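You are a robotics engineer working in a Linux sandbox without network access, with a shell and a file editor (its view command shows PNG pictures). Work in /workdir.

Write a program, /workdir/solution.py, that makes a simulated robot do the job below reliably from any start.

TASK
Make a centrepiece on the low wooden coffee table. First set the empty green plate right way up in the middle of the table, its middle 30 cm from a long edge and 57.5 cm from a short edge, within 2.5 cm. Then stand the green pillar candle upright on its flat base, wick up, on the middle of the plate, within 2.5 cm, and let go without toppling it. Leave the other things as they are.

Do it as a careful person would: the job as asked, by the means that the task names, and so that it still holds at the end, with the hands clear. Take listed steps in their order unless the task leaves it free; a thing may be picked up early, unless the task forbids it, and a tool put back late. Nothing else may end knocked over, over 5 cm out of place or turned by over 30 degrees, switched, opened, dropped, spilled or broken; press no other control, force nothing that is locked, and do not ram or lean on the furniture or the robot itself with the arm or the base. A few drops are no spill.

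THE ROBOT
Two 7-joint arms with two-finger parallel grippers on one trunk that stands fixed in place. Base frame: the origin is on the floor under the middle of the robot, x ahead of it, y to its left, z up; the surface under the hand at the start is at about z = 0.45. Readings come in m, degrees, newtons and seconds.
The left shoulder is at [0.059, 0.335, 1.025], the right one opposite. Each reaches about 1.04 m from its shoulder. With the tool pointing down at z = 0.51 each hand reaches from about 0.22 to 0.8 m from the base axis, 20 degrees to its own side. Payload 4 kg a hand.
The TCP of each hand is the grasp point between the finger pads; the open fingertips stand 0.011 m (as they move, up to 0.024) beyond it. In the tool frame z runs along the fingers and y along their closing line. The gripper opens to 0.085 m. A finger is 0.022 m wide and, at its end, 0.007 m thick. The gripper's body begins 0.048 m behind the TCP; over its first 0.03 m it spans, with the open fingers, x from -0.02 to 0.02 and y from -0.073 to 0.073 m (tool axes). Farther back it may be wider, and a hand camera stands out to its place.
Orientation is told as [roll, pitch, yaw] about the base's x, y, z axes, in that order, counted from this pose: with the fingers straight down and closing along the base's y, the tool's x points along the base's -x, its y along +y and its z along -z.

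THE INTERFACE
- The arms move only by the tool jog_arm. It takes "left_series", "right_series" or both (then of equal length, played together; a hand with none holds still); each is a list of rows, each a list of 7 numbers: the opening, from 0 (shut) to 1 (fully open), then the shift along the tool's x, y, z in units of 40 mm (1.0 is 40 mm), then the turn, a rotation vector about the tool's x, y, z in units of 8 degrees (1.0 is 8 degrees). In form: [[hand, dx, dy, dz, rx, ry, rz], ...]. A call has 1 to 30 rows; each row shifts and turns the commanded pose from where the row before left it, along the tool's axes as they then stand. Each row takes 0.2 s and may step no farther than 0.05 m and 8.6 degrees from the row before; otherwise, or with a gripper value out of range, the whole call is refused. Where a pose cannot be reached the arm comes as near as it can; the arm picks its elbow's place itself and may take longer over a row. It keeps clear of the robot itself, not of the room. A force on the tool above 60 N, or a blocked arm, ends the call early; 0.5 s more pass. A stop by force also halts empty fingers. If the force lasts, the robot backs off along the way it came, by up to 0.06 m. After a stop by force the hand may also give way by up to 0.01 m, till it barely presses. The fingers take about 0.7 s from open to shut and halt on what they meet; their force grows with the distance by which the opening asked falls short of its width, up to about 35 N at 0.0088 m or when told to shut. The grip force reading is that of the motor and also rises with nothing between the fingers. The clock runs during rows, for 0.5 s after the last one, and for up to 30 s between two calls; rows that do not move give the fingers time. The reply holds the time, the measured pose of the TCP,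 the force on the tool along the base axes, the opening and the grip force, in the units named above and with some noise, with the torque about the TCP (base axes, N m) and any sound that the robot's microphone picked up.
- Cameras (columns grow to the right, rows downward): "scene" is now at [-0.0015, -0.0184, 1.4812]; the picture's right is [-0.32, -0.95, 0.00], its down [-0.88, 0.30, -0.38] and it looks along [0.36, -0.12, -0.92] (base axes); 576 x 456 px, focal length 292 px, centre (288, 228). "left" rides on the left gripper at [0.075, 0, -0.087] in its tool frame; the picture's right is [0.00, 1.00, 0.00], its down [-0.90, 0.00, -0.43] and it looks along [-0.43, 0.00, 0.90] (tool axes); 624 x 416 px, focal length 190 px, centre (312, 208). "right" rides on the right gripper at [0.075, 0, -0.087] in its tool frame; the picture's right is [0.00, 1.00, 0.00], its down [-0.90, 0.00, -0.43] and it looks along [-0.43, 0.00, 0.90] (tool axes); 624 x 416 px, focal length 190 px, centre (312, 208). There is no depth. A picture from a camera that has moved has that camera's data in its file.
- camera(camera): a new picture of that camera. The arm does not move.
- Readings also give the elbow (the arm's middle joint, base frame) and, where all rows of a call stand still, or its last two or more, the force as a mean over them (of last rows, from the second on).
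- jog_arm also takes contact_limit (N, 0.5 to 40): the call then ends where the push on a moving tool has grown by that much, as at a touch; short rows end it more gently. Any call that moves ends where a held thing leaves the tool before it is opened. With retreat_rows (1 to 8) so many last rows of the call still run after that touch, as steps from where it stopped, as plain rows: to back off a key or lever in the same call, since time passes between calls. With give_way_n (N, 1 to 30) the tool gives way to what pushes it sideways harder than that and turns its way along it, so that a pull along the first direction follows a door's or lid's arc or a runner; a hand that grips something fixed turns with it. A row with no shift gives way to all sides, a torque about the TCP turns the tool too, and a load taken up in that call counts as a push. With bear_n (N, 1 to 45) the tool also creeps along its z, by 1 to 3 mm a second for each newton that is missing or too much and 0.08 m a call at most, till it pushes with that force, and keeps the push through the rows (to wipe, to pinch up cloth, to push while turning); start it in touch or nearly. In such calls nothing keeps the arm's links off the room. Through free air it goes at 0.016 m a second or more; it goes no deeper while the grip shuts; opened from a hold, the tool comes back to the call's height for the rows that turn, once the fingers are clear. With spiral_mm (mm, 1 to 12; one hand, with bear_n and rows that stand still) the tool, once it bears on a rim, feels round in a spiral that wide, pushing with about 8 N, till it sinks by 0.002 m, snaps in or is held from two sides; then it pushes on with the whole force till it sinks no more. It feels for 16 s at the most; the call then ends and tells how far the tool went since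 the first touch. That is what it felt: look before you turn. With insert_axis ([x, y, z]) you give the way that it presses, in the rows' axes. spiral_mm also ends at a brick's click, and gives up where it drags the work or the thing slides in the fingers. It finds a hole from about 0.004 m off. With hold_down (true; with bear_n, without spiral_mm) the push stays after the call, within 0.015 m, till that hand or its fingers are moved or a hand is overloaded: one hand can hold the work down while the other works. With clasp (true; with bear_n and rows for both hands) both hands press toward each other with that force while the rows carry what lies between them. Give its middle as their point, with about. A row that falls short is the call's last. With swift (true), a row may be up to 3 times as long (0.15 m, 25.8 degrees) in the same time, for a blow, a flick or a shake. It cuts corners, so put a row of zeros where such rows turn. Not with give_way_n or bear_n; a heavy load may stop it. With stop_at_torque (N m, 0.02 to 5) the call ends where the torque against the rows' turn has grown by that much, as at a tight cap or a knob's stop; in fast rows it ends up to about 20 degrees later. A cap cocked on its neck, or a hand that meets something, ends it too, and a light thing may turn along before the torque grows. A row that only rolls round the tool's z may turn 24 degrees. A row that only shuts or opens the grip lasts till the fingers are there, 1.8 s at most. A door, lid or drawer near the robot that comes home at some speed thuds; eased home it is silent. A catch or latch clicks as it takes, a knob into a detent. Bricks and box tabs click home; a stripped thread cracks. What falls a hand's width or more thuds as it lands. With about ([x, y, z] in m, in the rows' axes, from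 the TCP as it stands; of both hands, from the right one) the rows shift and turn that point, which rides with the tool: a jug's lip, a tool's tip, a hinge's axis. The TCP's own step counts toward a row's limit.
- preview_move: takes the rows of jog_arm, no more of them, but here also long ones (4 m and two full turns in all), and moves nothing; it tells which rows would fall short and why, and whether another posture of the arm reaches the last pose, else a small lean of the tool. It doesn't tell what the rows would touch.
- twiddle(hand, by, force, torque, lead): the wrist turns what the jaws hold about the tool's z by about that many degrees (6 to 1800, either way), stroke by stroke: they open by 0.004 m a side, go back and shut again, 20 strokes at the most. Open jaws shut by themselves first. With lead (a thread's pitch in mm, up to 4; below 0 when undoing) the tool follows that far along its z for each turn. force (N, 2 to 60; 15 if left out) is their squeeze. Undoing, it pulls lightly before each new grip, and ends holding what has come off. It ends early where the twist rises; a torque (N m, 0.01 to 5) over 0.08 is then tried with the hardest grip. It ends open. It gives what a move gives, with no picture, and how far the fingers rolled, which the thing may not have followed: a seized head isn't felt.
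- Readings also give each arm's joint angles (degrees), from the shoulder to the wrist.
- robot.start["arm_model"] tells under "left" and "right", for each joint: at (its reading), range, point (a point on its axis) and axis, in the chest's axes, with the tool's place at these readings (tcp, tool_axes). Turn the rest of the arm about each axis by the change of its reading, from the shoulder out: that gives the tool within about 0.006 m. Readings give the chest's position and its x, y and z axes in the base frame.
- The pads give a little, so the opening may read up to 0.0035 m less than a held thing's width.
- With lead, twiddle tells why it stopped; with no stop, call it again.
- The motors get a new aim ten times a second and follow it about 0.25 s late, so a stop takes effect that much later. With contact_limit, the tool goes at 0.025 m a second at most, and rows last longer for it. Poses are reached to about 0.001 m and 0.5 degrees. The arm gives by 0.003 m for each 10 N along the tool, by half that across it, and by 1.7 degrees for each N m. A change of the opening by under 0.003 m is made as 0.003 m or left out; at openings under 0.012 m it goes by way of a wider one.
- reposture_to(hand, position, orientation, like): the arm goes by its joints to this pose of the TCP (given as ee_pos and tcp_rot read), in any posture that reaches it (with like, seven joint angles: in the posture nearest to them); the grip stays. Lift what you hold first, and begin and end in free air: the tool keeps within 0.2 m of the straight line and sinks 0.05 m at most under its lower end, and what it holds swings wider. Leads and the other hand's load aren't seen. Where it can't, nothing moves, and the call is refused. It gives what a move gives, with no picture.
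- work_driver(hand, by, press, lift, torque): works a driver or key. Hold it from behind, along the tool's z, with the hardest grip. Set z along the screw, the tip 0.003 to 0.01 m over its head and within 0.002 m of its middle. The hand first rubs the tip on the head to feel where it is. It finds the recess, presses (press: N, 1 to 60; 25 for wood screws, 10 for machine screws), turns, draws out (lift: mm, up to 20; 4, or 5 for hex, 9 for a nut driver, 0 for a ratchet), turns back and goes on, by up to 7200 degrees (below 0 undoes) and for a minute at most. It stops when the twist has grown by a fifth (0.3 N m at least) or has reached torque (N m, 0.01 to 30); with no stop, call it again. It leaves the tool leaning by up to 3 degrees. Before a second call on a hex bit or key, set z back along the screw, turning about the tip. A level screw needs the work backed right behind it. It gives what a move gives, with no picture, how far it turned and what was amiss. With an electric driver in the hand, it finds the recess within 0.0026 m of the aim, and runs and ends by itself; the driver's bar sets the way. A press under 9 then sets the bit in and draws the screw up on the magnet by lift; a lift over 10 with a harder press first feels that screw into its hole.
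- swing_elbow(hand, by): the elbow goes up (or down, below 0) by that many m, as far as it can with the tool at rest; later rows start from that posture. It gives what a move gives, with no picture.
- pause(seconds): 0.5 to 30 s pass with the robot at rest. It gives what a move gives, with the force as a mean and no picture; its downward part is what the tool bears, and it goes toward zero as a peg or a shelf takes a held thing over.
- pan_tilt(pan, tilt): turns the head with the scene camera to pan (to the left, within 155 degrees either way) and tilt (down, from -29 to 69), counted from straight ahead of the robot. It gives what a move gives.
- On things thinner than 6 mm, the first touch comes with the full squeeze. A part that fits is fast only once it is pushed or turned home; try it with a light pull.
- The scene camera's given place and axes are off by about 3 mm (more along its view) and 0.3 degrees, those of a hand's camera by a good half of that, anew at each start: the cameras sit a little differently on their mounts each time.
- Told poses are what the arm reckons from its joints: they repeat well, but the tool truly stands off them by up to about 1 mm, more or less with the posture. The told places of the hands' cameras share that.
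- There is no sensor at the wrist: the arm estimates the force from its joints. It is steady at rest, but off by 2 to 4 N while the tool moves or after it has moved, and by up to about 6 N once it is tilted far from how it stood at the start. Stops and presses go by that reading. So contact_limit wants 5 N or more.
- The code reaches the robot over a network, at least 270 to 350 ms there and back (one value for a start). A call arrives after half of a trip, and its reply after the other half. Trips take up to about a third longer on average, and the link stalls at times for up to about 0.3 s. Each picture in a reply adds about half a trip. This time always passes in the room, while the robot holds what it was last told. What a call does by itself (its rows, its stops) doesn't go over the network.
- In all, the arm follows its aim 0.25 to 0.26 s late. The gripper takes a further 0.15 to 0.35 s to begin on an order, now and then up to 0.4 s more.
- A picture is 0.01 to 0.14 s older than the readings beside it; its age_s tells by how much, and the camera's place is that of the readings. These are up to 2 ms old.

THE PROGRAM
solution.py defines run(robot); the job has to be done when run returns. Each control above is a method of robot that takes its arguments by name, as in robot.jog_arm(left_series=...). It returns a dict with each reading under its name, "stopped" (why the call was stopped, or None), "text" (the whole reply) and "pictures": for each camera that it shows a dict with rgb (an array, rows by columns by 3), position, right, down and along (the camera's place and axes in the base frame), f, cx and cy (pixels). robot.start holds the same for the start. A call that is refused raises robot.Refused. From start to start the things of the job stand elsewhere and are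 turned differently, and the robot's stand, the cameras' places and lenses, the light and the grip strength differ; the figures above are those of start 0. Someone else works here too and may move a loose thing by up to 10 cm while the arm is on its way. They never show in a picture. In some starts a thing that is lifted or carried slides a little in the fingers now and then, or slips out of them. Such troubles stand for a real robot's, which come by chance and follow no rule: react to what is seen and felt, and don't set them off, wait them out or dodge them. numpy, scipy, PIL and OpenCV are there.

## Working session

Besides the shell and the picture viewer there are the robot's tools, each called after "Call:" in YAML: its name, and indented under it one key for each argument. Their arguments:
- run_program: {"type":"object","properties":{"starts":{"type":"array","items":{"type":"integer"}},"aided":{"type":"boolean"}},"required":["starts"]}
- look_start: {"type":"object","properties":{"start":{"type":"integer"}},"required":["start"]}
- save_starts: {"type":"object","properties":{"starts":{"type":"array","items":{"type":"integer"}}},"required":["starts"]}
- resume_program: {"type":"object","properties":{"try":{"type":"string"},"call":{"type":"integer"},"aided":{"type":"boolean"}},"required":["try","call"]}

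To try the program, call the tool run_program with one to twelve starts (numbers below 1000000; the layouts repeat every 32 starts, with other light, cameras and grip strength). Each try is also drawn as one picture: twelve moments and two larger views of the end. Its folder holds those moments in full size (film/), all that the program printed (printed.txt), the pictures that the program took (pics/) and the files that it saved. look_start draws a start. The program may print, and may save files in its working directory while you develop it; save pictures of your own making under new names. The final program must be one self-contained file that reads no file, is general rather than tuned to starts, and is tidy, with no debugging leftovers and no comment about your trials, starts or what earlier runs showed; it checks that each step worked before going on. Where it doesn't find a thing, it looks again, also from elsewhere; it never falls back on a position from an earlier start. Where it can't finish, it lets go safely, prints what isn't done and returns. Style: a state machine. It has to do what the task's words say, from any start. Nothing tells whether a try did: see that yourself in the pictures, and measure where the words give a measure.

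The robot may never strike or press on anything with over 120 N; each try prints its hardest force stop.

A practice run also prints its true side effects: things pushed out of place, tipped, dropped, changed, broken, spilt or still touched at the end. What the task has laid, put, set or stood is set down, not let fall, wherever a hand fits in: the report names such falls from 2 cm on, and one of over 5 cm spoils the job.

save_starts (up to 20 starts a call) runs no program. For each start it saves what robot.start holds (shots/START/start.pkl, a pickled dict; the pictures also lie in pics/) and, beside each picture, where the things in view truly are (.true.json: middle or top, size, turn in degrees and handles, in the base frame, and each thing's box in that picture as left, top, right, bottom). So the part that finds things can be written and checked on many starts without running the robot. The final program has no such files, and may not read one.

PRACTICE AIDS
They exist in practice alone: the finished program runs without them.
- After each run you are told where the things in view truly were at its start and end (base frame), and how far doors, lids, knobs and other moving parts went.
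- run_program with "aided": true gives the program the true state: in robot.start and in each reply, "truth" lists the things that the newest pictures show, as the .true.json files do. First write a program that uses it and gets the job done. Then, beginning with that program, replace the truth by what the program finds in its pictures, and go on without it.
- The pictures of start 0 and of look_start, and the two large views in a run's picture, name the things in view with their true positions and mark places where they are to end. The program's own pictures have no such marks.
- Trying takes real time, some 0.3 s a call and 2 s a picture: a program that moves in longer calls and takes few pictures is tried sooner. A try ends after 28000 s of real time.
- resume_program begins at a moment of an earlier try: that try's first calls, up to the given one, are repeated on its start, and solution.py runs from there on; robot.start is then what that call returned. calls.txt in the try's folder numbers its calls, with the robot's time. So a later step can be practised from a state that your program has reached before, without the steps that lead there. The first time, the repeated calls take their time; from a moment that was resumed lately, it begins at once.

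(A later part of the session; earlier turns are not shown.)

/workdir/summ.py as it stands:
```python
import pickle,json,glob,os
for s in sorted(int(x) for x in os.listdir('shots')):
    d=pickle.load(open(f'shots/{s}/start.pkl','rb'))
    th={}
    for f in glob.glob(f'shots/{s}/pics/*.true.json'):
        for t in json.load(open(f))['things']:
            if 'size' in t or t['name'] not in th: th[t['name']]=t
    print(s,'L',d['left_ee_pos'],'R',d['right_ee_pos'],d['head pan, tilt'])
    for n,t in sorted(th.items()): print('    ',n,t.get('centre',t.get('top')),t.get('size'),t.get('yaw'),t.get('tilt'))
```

View /workdir/v/m0.png

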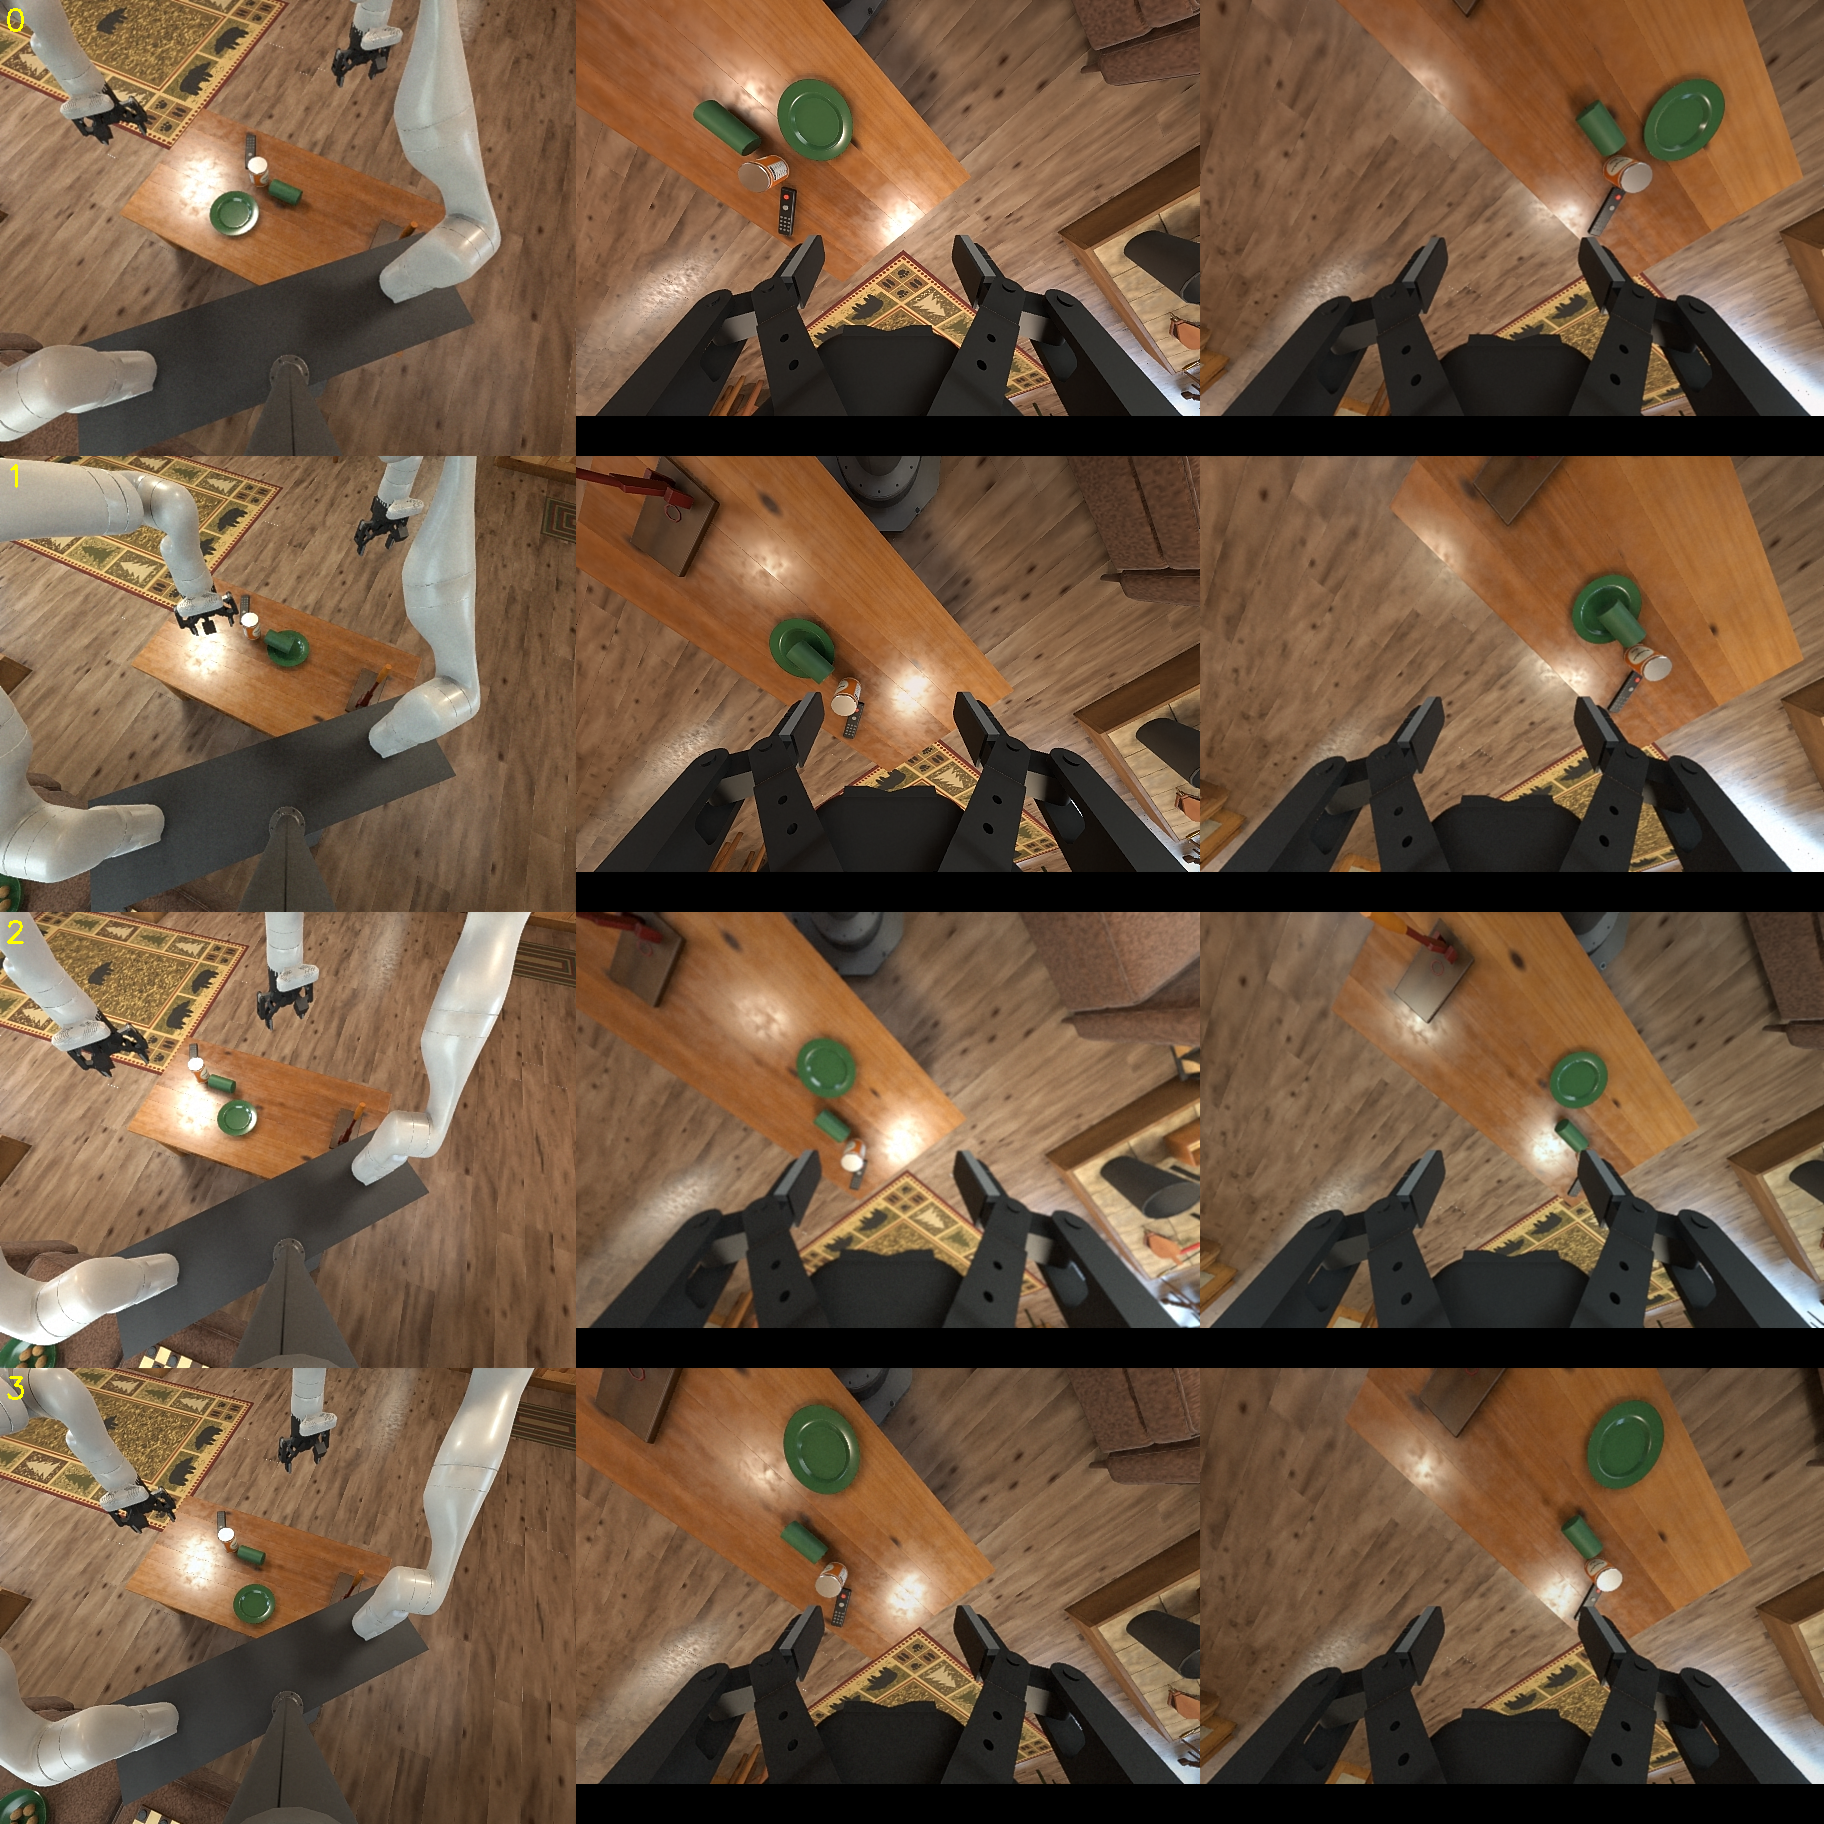

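View /workdir/v/m1.png

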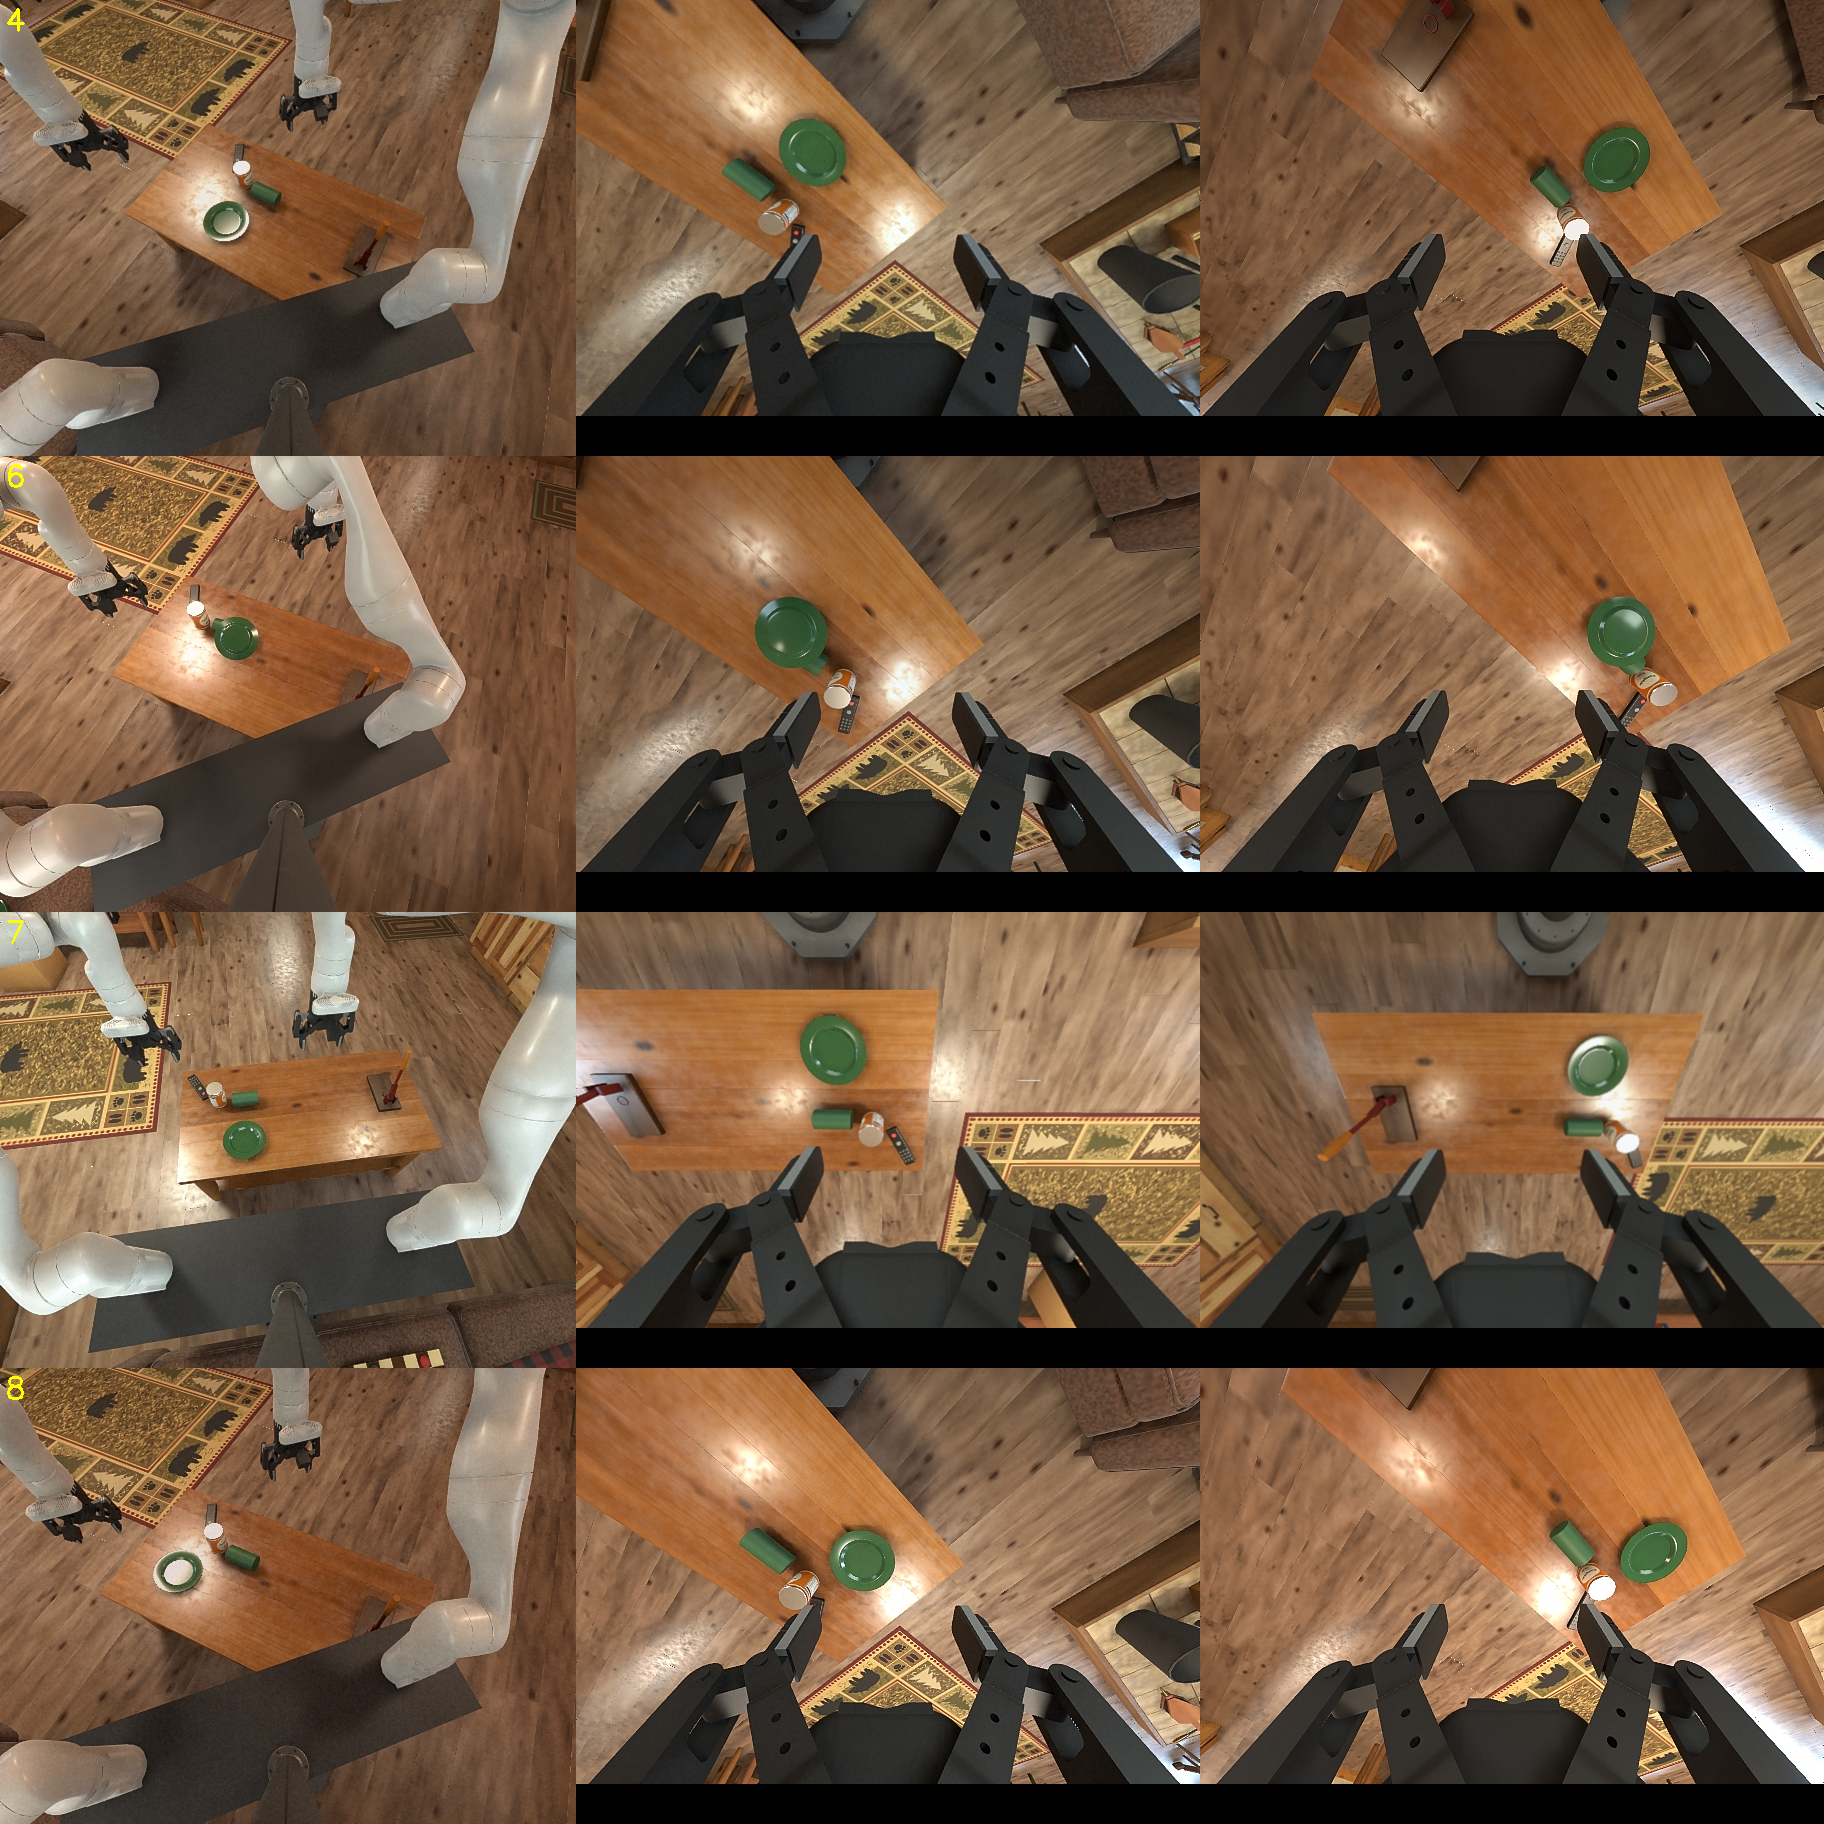

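```bash
cd /workdir; cat > zoom.py <<'E'
import pickle,sys,numpy as np,cv2,os,json
ss=[int(a) for a in sys.argv[2:]]
rows=[]
for s in ss:
    d=pickle.load(open(f'shots/{s}/start.pkl','rb'))['pictures']
    ims=[]
    for c in ('scene','left','right'):
        th=json.load(open(f'shots/{s}/pics/000_{c}.true.json'))['things']
        b=[t['box'] for t in th if t['name']=='pillar candle' and 'box' in t]
        b=b[0] if b else [300,200,300,200]
        cx,cy=(b[0]+b[2])/2,(b[1]+b[3])/2
        im=cv2.getRectSubPix(d[c]['rgb'],(120,100),(cx,cy))
        ims.append(cv2.resize(im,None,fx=4,fy=4,interpolation=cv2.INTER_CUBIC))
    r=np.hstack(ims).copy(); cv2.putText(r,str(s),(5,30),0,1,(255,255,0),2); rows.append(r)
cv2.imwrite(sys.argv[1],np.vstack(rows)[...,::-1])
E
python3 zoom.py v/z.png 6 12 11 9
python3 - <<'E'
import pickle,numpy as np,cv2
rows=[]
for s in (11,15,21):
    d=pickle.load(open(f'/workdir/shots/{s}/start.pkl','rb'))['pictures']
    ims=[cv2.copyMakeBorder(d[c]['rgb'],0,456-d[c]['rgb'].shape[0],0,0,0) for c in('scene','left','right')]
    rows.append(np.hstack(ims))
cv2.imwrite('/workdir/v/o.png',np.vstack(rows)[...,::-1])
E
```

```text
(no output)
```

View /workdir/v/z.png

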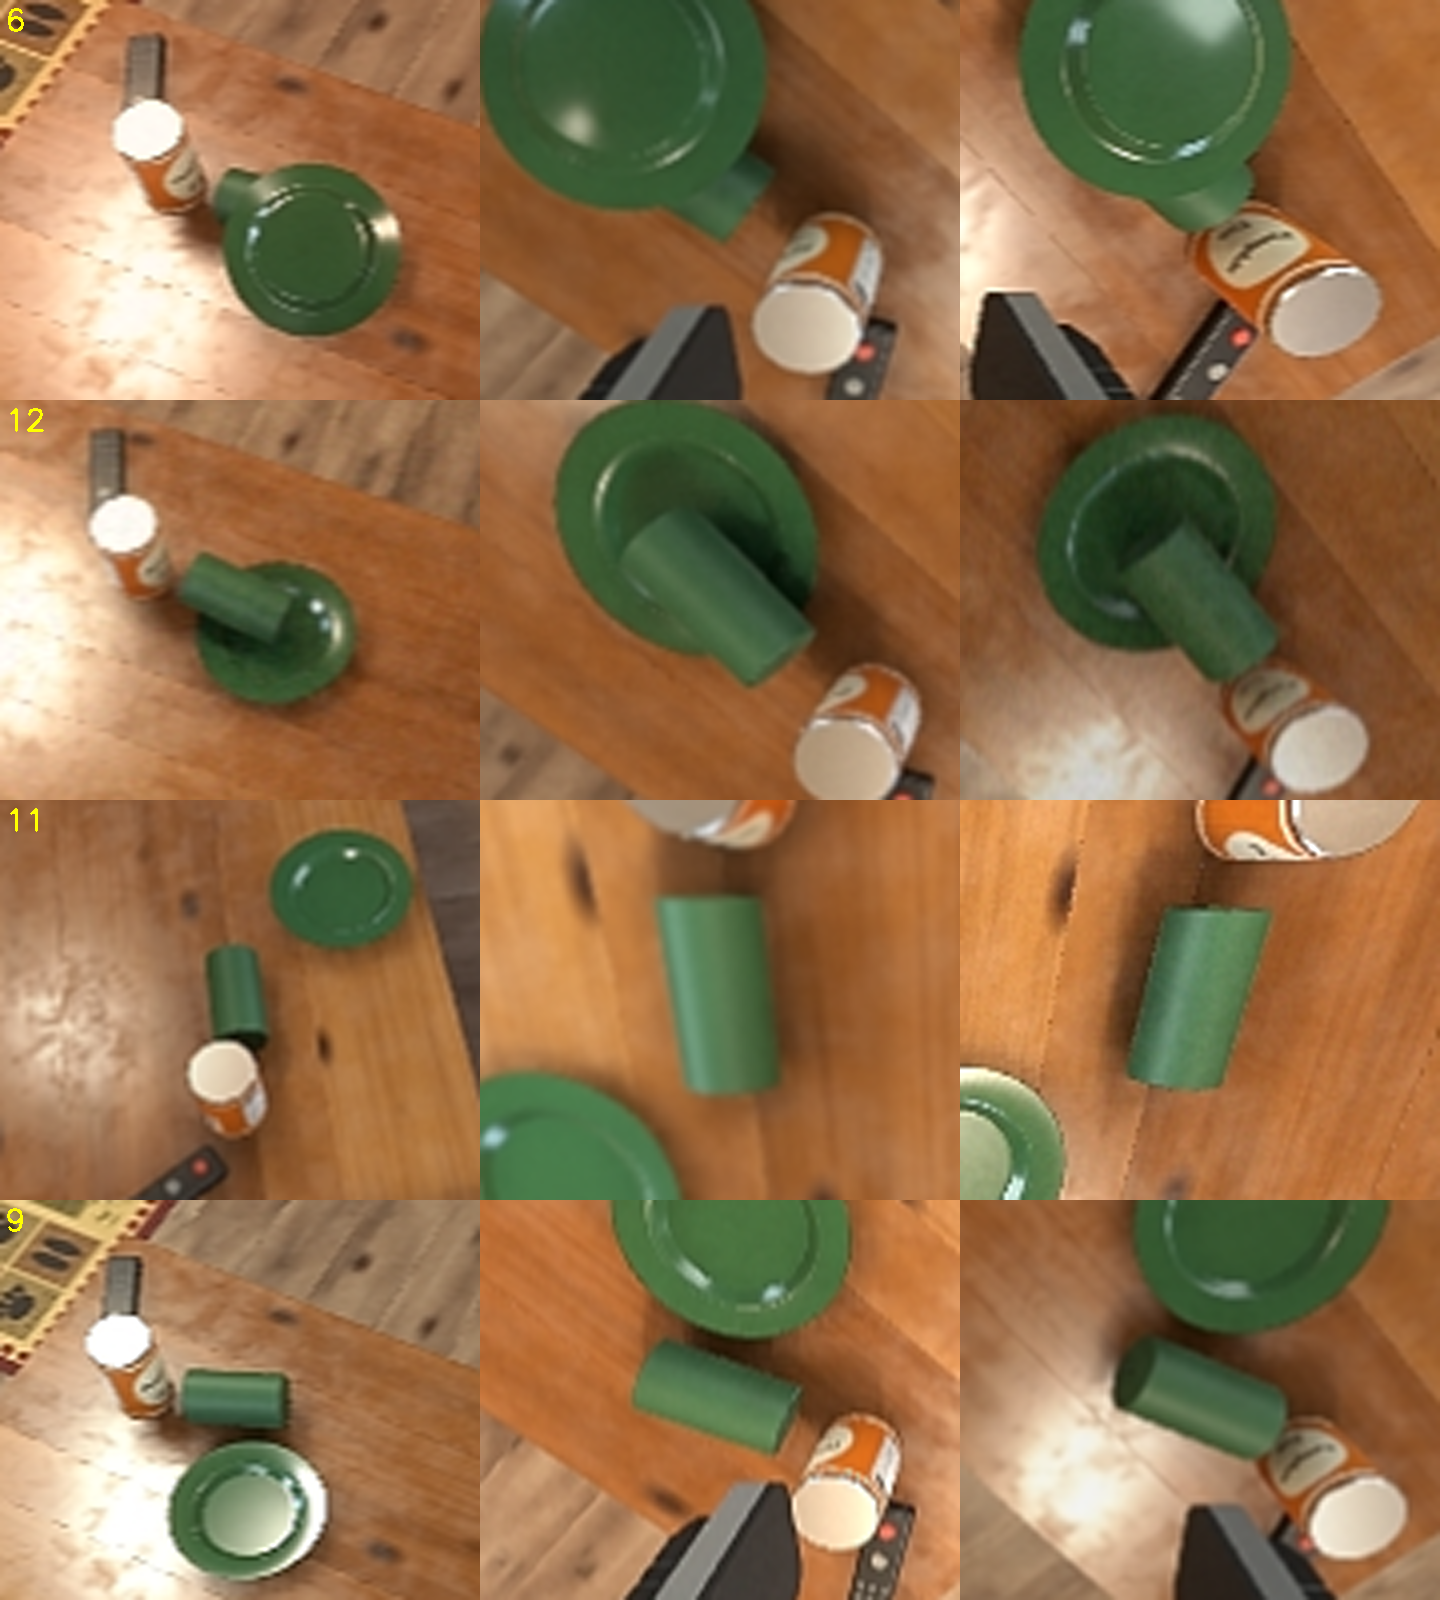

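View /workdir/v/o.png

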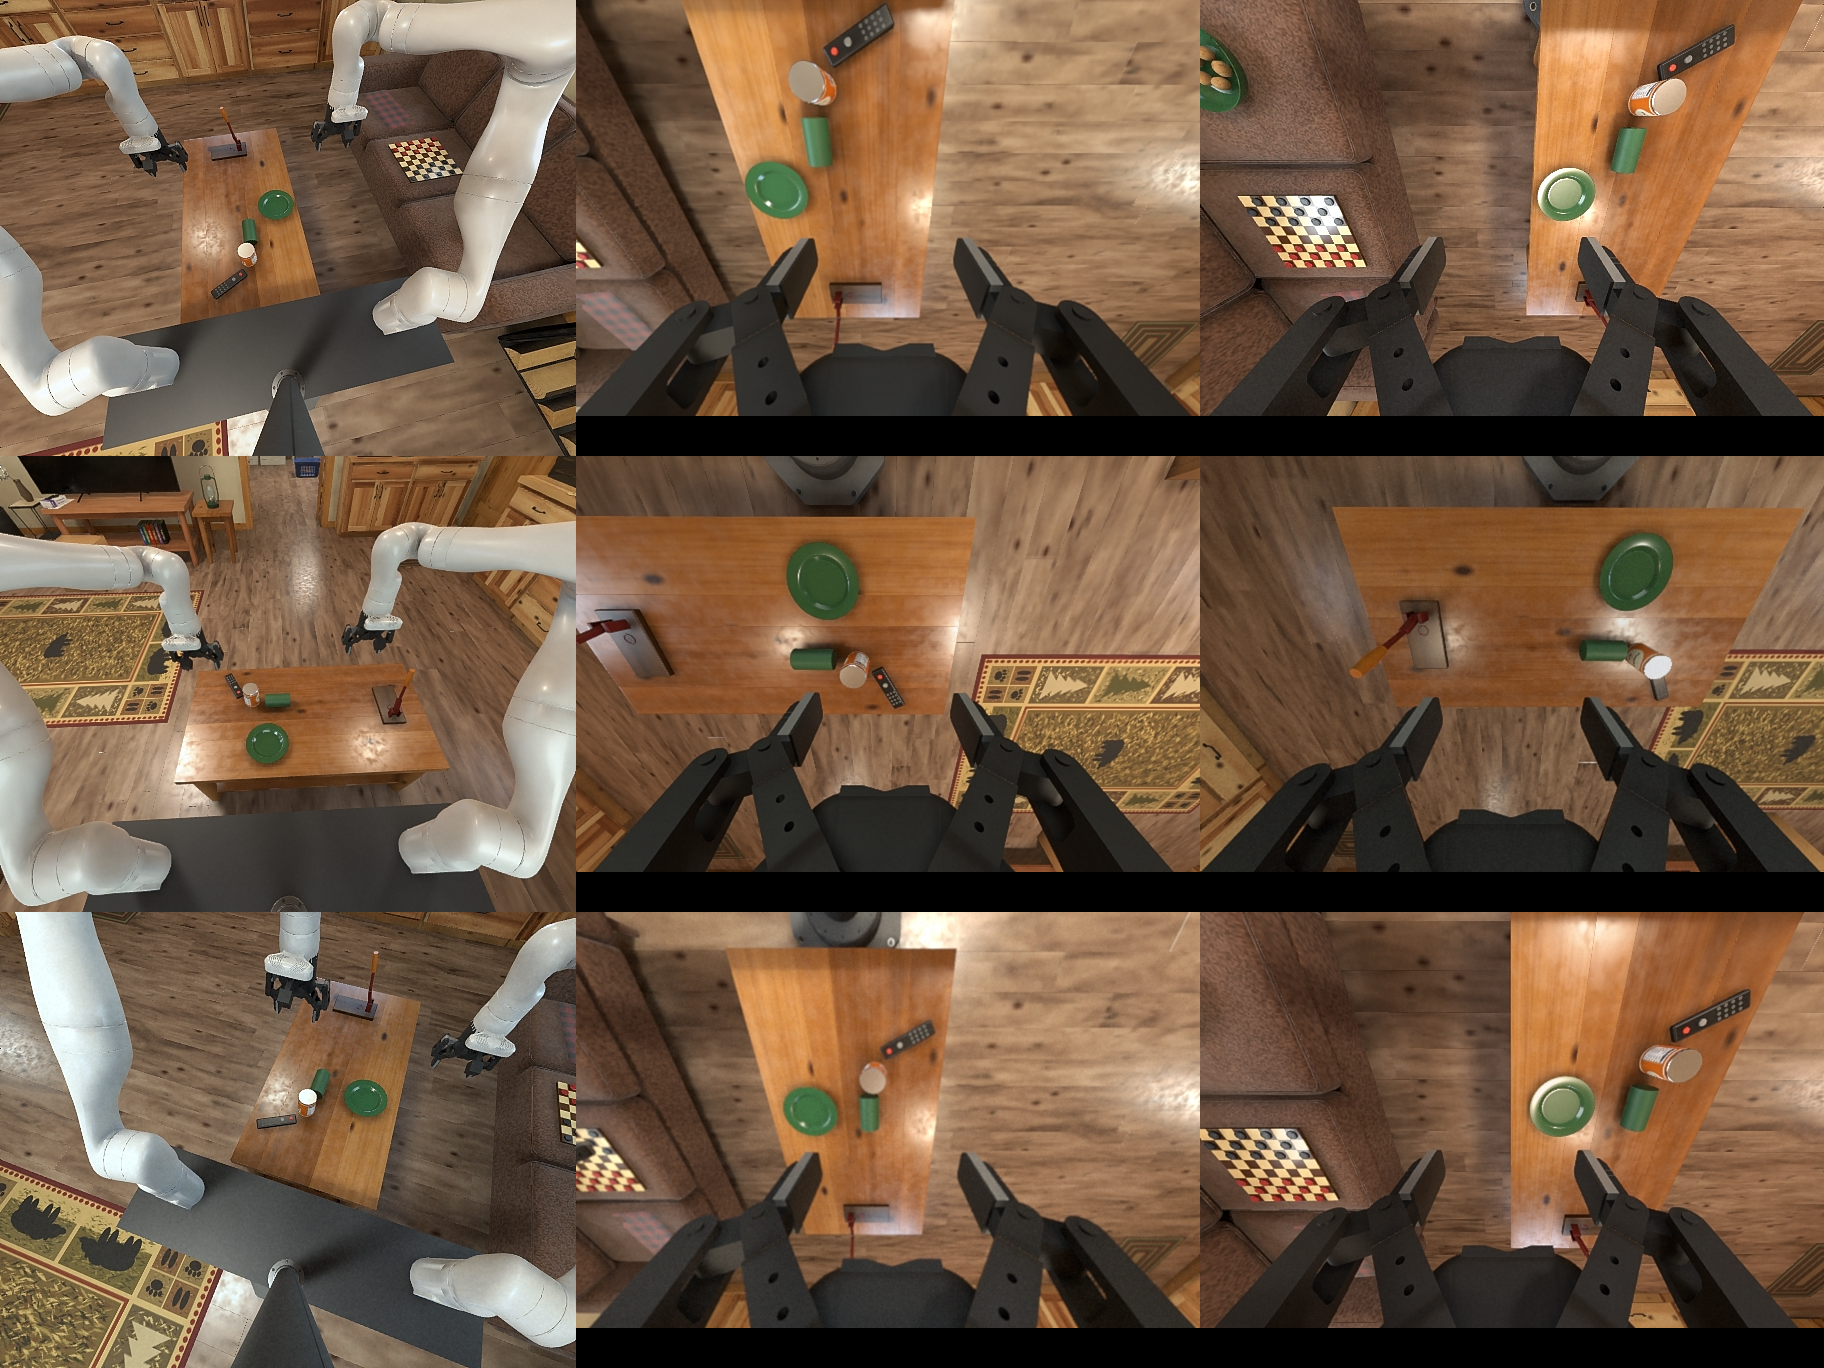

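Call:
save_starts:
  starts: [37,55,63,38,33,32,70]

```text
start 37: the simulator could not run this start; take another
start 55: the simulator could not run this start; take another
start 63: the simulator could not run this start; take another
shots/38: start.pkl, pics/000_scene.true.json, pics/000_right.true.json, pics/000_left.true.json
shots/33: start.pkl, pics/000_scene.true.json, pics/000_right.true.json, pics/000_left.true.json
shots/32: start.pkl, pics/000_scene.true.json, pics/000_right.true.json, pics/000_left.true.json
shots/70: start.pkl, pics/000_scene.true.json, pics/000_right.true.json, pics/000_left.true.json
```

```bash
cd /workdir; python3 summ.py | tail -22; python3 -c "
import cv2,scipy,numpy;print(cv2.__version__,scipy.__version__,numpy.__version__)"; pip list 2>/dev/null | head -40; free -g
```

```text
     side plate [0.557, -0.181, 0.461] [0.19, 0.19, 0.022] 96.0 0
30 L [0.5461, 0.3075, 0.9233] R [0.5785, -0.2438, 0.9283] [-20.6, 64.1]
     coffee table top [0.513, -0.124, 0.45] [0.54, 1.09] -45.0 None
     pillar candle [0.752, 0.032, 0.483] [0.066, 0.066, 0.12] -46.0 90
     side plate [0.627, 0.137, 0.461] [0.19, 0.19, 0.022] -32.0 0
32 L [0.5223, 0.1493, 1.0009] R [0.555, -0.2923, 0.902] [-15.3, 66.4]
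     coffee table top [0.477, -0.159, 0.45] [0.54, 1.09] -45.0 None
     food can [0.642, -0.107, 0.504] [0.074, 0.074, 0.108] -45.0 0
     pillar candle [0.538, -0.183, 0.483] [0.066, 0.066, 0.12] -46.0 90
     side plate [0.525, 0.03, 0.461] [0.19, 0.19, 0.022] -46.0 0
33 L [0.456, 0.0593, 0.9388] R [0.631, -0.4192, 0.9023] [-17.6, 60.6]
     coffee table top [0.548, -0.159, 0.45] [0.54, 1.09] -45.0 None
     pillar candle [0.616, -0.191, 0.496] [0.066, 0.066, 0.12] -46.0 99
     side plate [0.59, -0.224, 0.461] [0.19, 0.19, 0.022] -44.0 0
38 L [0.5073, 0.196, 0.9883] R [0.5566, -0.2891, 0.9313] [-15.4, 68.8]
     coffee table top [0.513, -0.124, 0.45] [0.54, 1.09] -45.0 None
     pillar candle [0.73, -0.028, 0.482] [0.066, 0.066, 0.12] -38.0 90
     side plate [0.658, -0.048, 0.495] [0.19, 0.19, 0.022] 93.0 158
70 L [0.5663, 0.2681, 0.9279] R [0.5618, -0.2578, 0.8973] [-18.4, 68.8]
     coffee table top [0.513, -0.124, 0.45] [0.54, 1.09] -45.0 None
     pillar candle [0.73, -0.028, 0.482] [0.066, 0.066, 0.12] -38.0 90
     side plate [0.658, -0.048, 0.495] [0.19, 0.19, 0.022] 93.0 158
4.12.0 1.16.1 2.3.5
               total        used        free      shared  buff/cache   available
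Mem:               3           0           3           0           0           3
Swap:              0           0           0
```

```bash
cd /workdir; cat > xlib.py <<'E'
import numpy as np, pickle
from scipy.spatial.transform import Rotation as Rot
R0=np.diag([-1.,1,-1])
def rot_of(rpy): return Rot.from_euler('xyz',rpy,degrees=True).as_matrix()@R0
def rpy_of(R): return Rot.from_matrix(R@R0).as_euler('xyz',degrees=True)
def unit(v): v=np.asarray(v,float); return v/np.linalg.norm(v)
def hdir(deg): a=np.radians(deg); return np.array([np.cos(a),np.sin(a),0])
UP=np.array([0,0,1.])
def frame(z,x):
    z=unit(z); x=np.asarray(x,float); x=unit(x-z*(x@z)); return np.column_stack([x,np.cross(z,x),z])
def lean(az,tilt):
    "fingers point toward azimuth az, tilt from vertical; camera on top"
    t=np.radians(tilt); d=hdir(az)
    return frame(d*np.sin(t)-UP*np.cos(t), d*np.cos(t)+UP*np.sin(t))
class X:
    def __init__(s,robot):
        s.r=robot; s.last=robot.start; s.grip={'left':1.,'right':1.}; s.n=0
    def pose(s,h): return np.array(s.last[h+'_ee_pos']),rot_of(s.last[h+'_tcp_rot'])
    def rows(s,h,p1,R1,grip=None,step=0.04,ang=8,start=None):
        p,R=start or s.pose(h)
        if grip is not None: s.grip[h]=grip
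        rv=Rot.from_matrix(R.T@R1).as_rotvec(degrees=True); d=np.asarray(p1)-p
        n=max(1,int(np.ceil(max(np.linalg.norm(d)/step,np.linalg.norm(rv)/ang))))
        dR=Rot.from_rotvec(rv/n,degrees=True).as_matrix(); out=[]
        for i in range(n):
            out.append([s.grip[h]]+[float(v) for v in R.T@d/n/0.04]+[float(v) for v in rv/n/8]); R=R@dR
        return out
    def jog(s,h,rows,**k):
        for i in range(0,len(rows),30):
            s.last=s.r.jog_arm(**{h+'_series':rows[i:i+30]},**k)
            if s.last['stopped']: break
        s.rep(h); return s.last
    def rep(s,h):
        l=s.last
        print(h,'t',l['time_s'],l[h+'_ee_pos'],l[h+'_tcp_rot'],'F',l[h+'_contact_force'],'T',l[h+'_torque'],'gap',l[h+'_finger_gap'],l[h+'_grip_force'],'q',l[h+'_joint angles'],'STOP' if l['stopped'] else '',l['stopped'] or '',list(l.get('pictures',{})))
    def move(s,h,p,R=None,grip=None,step=0.04,ang=8,**k):
        if R is None: R=s.pose(h)[1]
        s.jog(h,s.rows(h,p,R,grip,step,ang),**k)
        p2,R2=s.pose(h); e=np.linalg.norm(p2-p); a=np.degrees(Rot.from_matrix(R.T@R2).magnitude())
        if e>0.003 or a>1.5: print('   short',round(e,4),round(a,1))
        return s.last
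    def setgrip(s,h,g,n=1):
        s.grip[h]=g; return s.jog(h,[[g,0,0,0,0,0,0]]*n)
    def rep_to(s,h,p,R,**k):
        s.last=s.r.reposture_to(hand=h,position=[float(v) for v in p],orientation=[float(v) for v in rpy_of(R)],**k); s.rep(h)
    def cam(s,c):
        r=s.r.camera(camera=c); return r['pictures'][c]
    def truth(s):
        for t in s.last.get('truth',[]): print('    ',t['name'],t.get('centre'),t.get('yaw'),t.get('tilt'))
E
cat > solution.py <<'E'
import sys; sys.path.insert(0,'/workdir')
from xlib import *
def run(robot):
    x=X(robot)
    c=np.array([0.538,-0.183,0.483]); pl=np.array([0.525,0.03,0.461])
    r=x.move('right',c+[-0.03,-0.03,0.15],rot_of([0,0,45]))
    print(r['text']); print(r.keys())
    r=robot.camera(camera='right'); print(r['text'], r.keys())
    x.move('right',c+[-0.06,-0.06,0.07],rot_of([0,0,45])); x.cam('right')
    x.move('right',c+[0,0,0.2],rot_of([0,0,45]))
    x.move('right',c+[0.05,0.05,0.14],lean(45,0)); x.cam('right')
    x.cam('left'); x.cam('scene')
    print(robot.preview_move(right_series=[[1,0,0,-3,0,5,0]]))
    x.move('right',[0.5,-0.4,0.75],rot_of([0,0,0]))
    x.move('left',pl+[0,0,0.15],rot_of([0,0,0])); x.cam('left')
    x.move('left',pl+[-0.07,0.07,0.1],rot_of([0,0,-45])); x.cam('left')
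    x.move('left',pl+[-0.10,0.10,0.06],rot_of([0,-40,-45])); x.cam('left')
E
```

```text
(no output)
```

Call:
run_program:
  starts: [0]
  aided: true

```text
start 0: the program ran to its end; ended at 29 s after 17 calls; force stops 0; side effects: none; picture: runs/004_start0/film.png
truly, at the start (base frame, m): side plate middle [0.525, 0.03, 0.461], turned -46.0 degrees; coffee table top top [0.477, -0.159, 0.45], turned -45.0 degrees; pillar candle middle [0.538, -0.183, 0.483], turned -46.0 degrees
truly, at the end (base frame, m): side plate middle [0.525, 0.03, 0.461], turned -46.0 degrees; coffee table top top [0.477, -0.159, 0.45], turned -45.0 degrees; pillar candle middle [0.538, -0.183, 0.483], turned -46.0 degrees; food can middle [0.642, -0.107, 0.504], turned -45.0 degrees; lever nutcracker lever middle [0.176, -0.431, 0.62], turned to 0.0 degrees (shut 0.0, open 75.0); television remote channel key middle [0.76, -0.1, 0.472], slid to -0.0 (shut 0.0, open 0.003); lever nutcracker middle [0.207, -0.461, 0.484], turned 45.0 degrees; television remote middle [0.784, -0.107, 0.459], turned 73.0 degrees
truly, parts that move: lever nutcracker lever turns from 0 (shut) to 75 (open) degrees: 0 at the start, 0 to 0 on the way, 0 at the end; television remote channel key slides from 0 (shut) to 3 (open) mm: -0 at the start, -0 to -0 on the way, -0 at the end; television remote power key slides from 0 (shut) to 3 (open) mm: -0 at the start, -0 to -0 on the way, -0 at the end
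er_gap', 'right_grip_force', 'right_joint angles', 'right_elbow', "right joints allow a turn about the tool's z of", 'chest position', 'chest axes', 'head pan, tilt', 'truth', 'pictures'])
taken dict_keys(['stopped', 'text', 'taken', 'truth', 'pictures'])
right t 4.5 [0.4768, -0.2416, 0.5534] [0.3, -0.1, 45.1] F [1.2, 1.3, -0.1] T [-0.12, 0.21, 0.11] gap 0.0851 0.1 q [18.0, 69.2, 9.0, 105.1, -55.5, 10.6, -94.7]   []
right t 6.8 [0.5385, -0.1836, 0.6839] [0.3, 0.0, 45.0] F [0.3, 1.8, -1.7] T [-0.34, 0.19, 0.07] gap 0.0851 0.0 q [35.4, 58.4, 30.7, 96.0, -44.6, 38.7, -115.6]   []
right t 12.3 [0.589, -0.133, 0.6235] [0.2, 0.0, -135.0] F [-0.3, 1.1, -1.2] T [-0.18, 0.01, 0.27] gap 0.0851 0.0 q [15.3, 67.2, -9.4, 78.6, 15.5, 35.3, 13.4]   []
{'stopped': None, 'text': 'every row is in reach', 'every row is in reach': '', 'truth': [{'name': 'side plate', 'centre': [0.525, 0.03, 0.461], 'size': [0.19, 0.19, 0.022], 'yaw': -46.0, 'tilt': 0, 'foot_top_z': [0.45, 0.472]}, {'name': 'coffee table top', 'top': [0.477, -0.159, 0.45], 'size': [0.54, 1.09], 'yaw': -45.0}, {'name': 'pillar candle', 'centre': [0.538, -0.183, 0.483], 'size': [0.066, 0.066, 0.12], 'yaw': -46.0, 'tilt': 90, 'foot_top_z': [0.437, 0.529]}, {'name': 'food can', 'centre': [0.642, -0.107, 0.504], 'size': [0.074, 0.074, 0.108], 'yaw': -45.0, 'tilt': 0, 'foot_top_z': [0.45, 0.558]}, {'name': 'television remote power key', 'centre': [0.724, -0.089, 0.472], 'moves': 'slides', 'axis': [0.0, 0.0, -1.0], 'now': -0.0, 'shut_open': [0.0, 0.003]}, {'name': 'television remote channel key', 'centre': [0.76, -0.1, 0.472], 'moves': 'slides', 'axis': [0.0, 0.0, -1.0], 'now': -0.0, 'shut_open': [0.0, 0.003]}, {'name': 'television remote', 'centre': [0.784, -0.107, 0.459], 'size': [0.044, 0.17, 0.018], 'yaw': 73.0, 'tilt': 0, 'foot_top_z':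 [0.45, 0.468]}], 'pictures': {}}
right t 18.6 [0.4989, -0.4002, 0.7492] [0.3, -0.2, 0.1] F [0.8, 0.5, -0.8] T [-0.17, 0.11, 0.05] gap 0.0851 0.0 q [-38.4, 54.2, -46.2, 105.9, 54.8, 45.2, 142.2]   []
left t 21.4 [0.5247, 0.0296, 0.61] [0.2, 0.0, 0.0] F [-0.9, 0.2, 0.3] T [-0.02, -0.12, -0.02] gap 0.0851 0.0 q [16.7, 72.4, -30.2, 80.0, 47.5, 40.8, 113.7]   []
left t 24.1 [0.4543, 0.1, 0.5618] [0.0, -0.2, -45.0] F [-0.6, 0.1, 0.4] T [0.07, -0.11, -0.07] gap 0.0851 0.2 q [12.7, 73.1, -26.3, 99.0, 70.6, 26.5, 135.8]   []
left t 28.1 [0.4259, 0.1303, 0.5208] [0.2, -39.9, -45.2] F [-1.8, 2.1, -1.0] T [0.14, -0.29, 0.07] gap 0.0851 0.0 q [38.6, 95.8, 21.5, 125.2, 18.8, -84.3, 167.1]   []
```

```bash
cd /workdir; ls runs/004_start0 runs/004_start0/pics runs/004_start0/film; head -c 1500 runs/004_start0/printed.txt; cat runs/004_start0/calls.txt | cut -c1-200 | head -8
cat > tile.py <<'E'
import sys,cv2,numpy as np
out=sys.argv[1]; nc=int(sys.argv[2]); sc=float(sys.argv[3]); fs=sys.argv[4:]
ims=[cv2.imread(f) for f in fs]
H=max(i.shape[0] for i in ims);W=max(i.shape[1] for i in ims)
T=[]
for f,i in zip(fs,ims):
    i=cv2.copyMakeBorder(i,0,H-i.shape[0],0,W-i.shape[1],0); i=cv2.resize(i,None,fx=sc,fy=sc,interpolation=cv2.INTER_AREA if sc<1 else cv2.INTER_CUBIC)
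    cv2.putText(i,f.split('/')[-1][:-4],(4,16),0,0.55,(0,255,255),1); T.append(i)
while len(T)%nc: T.append(T[0]*0)
cv2.imwrite(out,np.vstack([np.hstack(T[k:k+nc]) for k in range(0,len(T),nc)]))
E
python3 tile.py v/t.png 3 1 $(ls runs/004_start0/pics/*.png | grep -v 000_)
```

```text
runs/004_start0:
calls.txt
film
film.png
pics
printed.txt
solution.py

runs/004_start0/film:
00_0s.png
01_7s.png
02_7s.png
03_12s.png
04_12s.png
05_14s.png
06_14s.png
07_21s.png
08_21s.png
09_28s.png
10_28s.png
11_29s.png

runs/004_start0/pics:
000_left.json
000_left.png
000_right.json
000_right.png
000_scene.json
000_scene.png
002_right.json
002_right.png
004_right.json
004_right.png
009_right.json
009_right.png
010_left.json
010_left.png
011_scene.json
011_scene.png
016_left.json
016_left.png
018_left.json
018_left.png
021_left.json
021_left.png
right t 2.5 [0.5084, -0.2139, 0.6325] [-0.4, 0.2, 45.0] F [0.5, 0.6, 0.4] T [0.0, 0.08, -0.03] gap 0.0851 0.2 q [29.8, 61.3, 23.1, 102.6, -48.9, 26.6, -107.5]   []
time_s: 2.5
left_ee_pos: [0.5889, 0.2152, 0.9061]
left_tcp_rot: [0.0, 0.0, 0.0]
left_contact_force: [-0.4, -0.3, 0.5]
left_torque: [0.0, -0.06, -0.02]
left_finger_gap: 0.0851
left_grip_force: 0.0
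left_joint angles: [-11.5, 46.4, -46.2, 77.2, 33.7, 70.3, 143.2]
left_elbow: [0.354, 0.398, 1.318]
right_ee_pos: [0.5084, -0.2139, 0.6325]
right_tcp_rot: [-0.4, 0.2, 45.0]
right_contact_force: [0.5, 0.6, 0.4]
right_torque: [0.0, 0.08, -0.03]
right_finger_gap: 0.0851
right_grip_force: 0.2
right_joint angles: [29.8, 61.3, 23.1, 102.6, -48.9, 26.6, -107.5]
right_elbow: [0.384, -0.1511, 1.2249]
right joints allow a turn about the tool's z of: [80.0, -360.0]
chest position: [-0.0001, -0.0001, 1.0248]
chest axes: [[1.0, 0.0, 0.0], [0.0, 1.0, 0.0], [0.0, 0.0, 1.0]]
head pan, tilt: [-18.7, 67.5]
dict_keys(['stopped', 'text', 'time_s', 'left_ee_pos', 'left_tcp_rot', 'left_contact_force', 'left_torque', 'left_finger_gap', 'left_grip_force', 'left_joint angles', 'left_elbow', 'right_ee_pos', 'right_tcp_rot', 'right_contact_force', 'right_torque', 'right_finger_gap', 'right_grip_force', 'right_joint angles', 'right_elbow', "right joints allow a turn about the tool's z of", 'chest position', 'chest axes', 'head pan, tilt', 'truth', 'pictures'])
taken dict_keys(['stopped', 'text', 'taken', 'truth', 'pictures'])
right t 4.5 [0.4768, -0.21 2.5 s jog_arm
2 2.9 s camera
3 4.5 s jog_arm
4 5.0 s camera
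5 6.8 s jog_arm
6 12.3 s jog_arm
7 12.7 s camera
8 13.2 s camera
```

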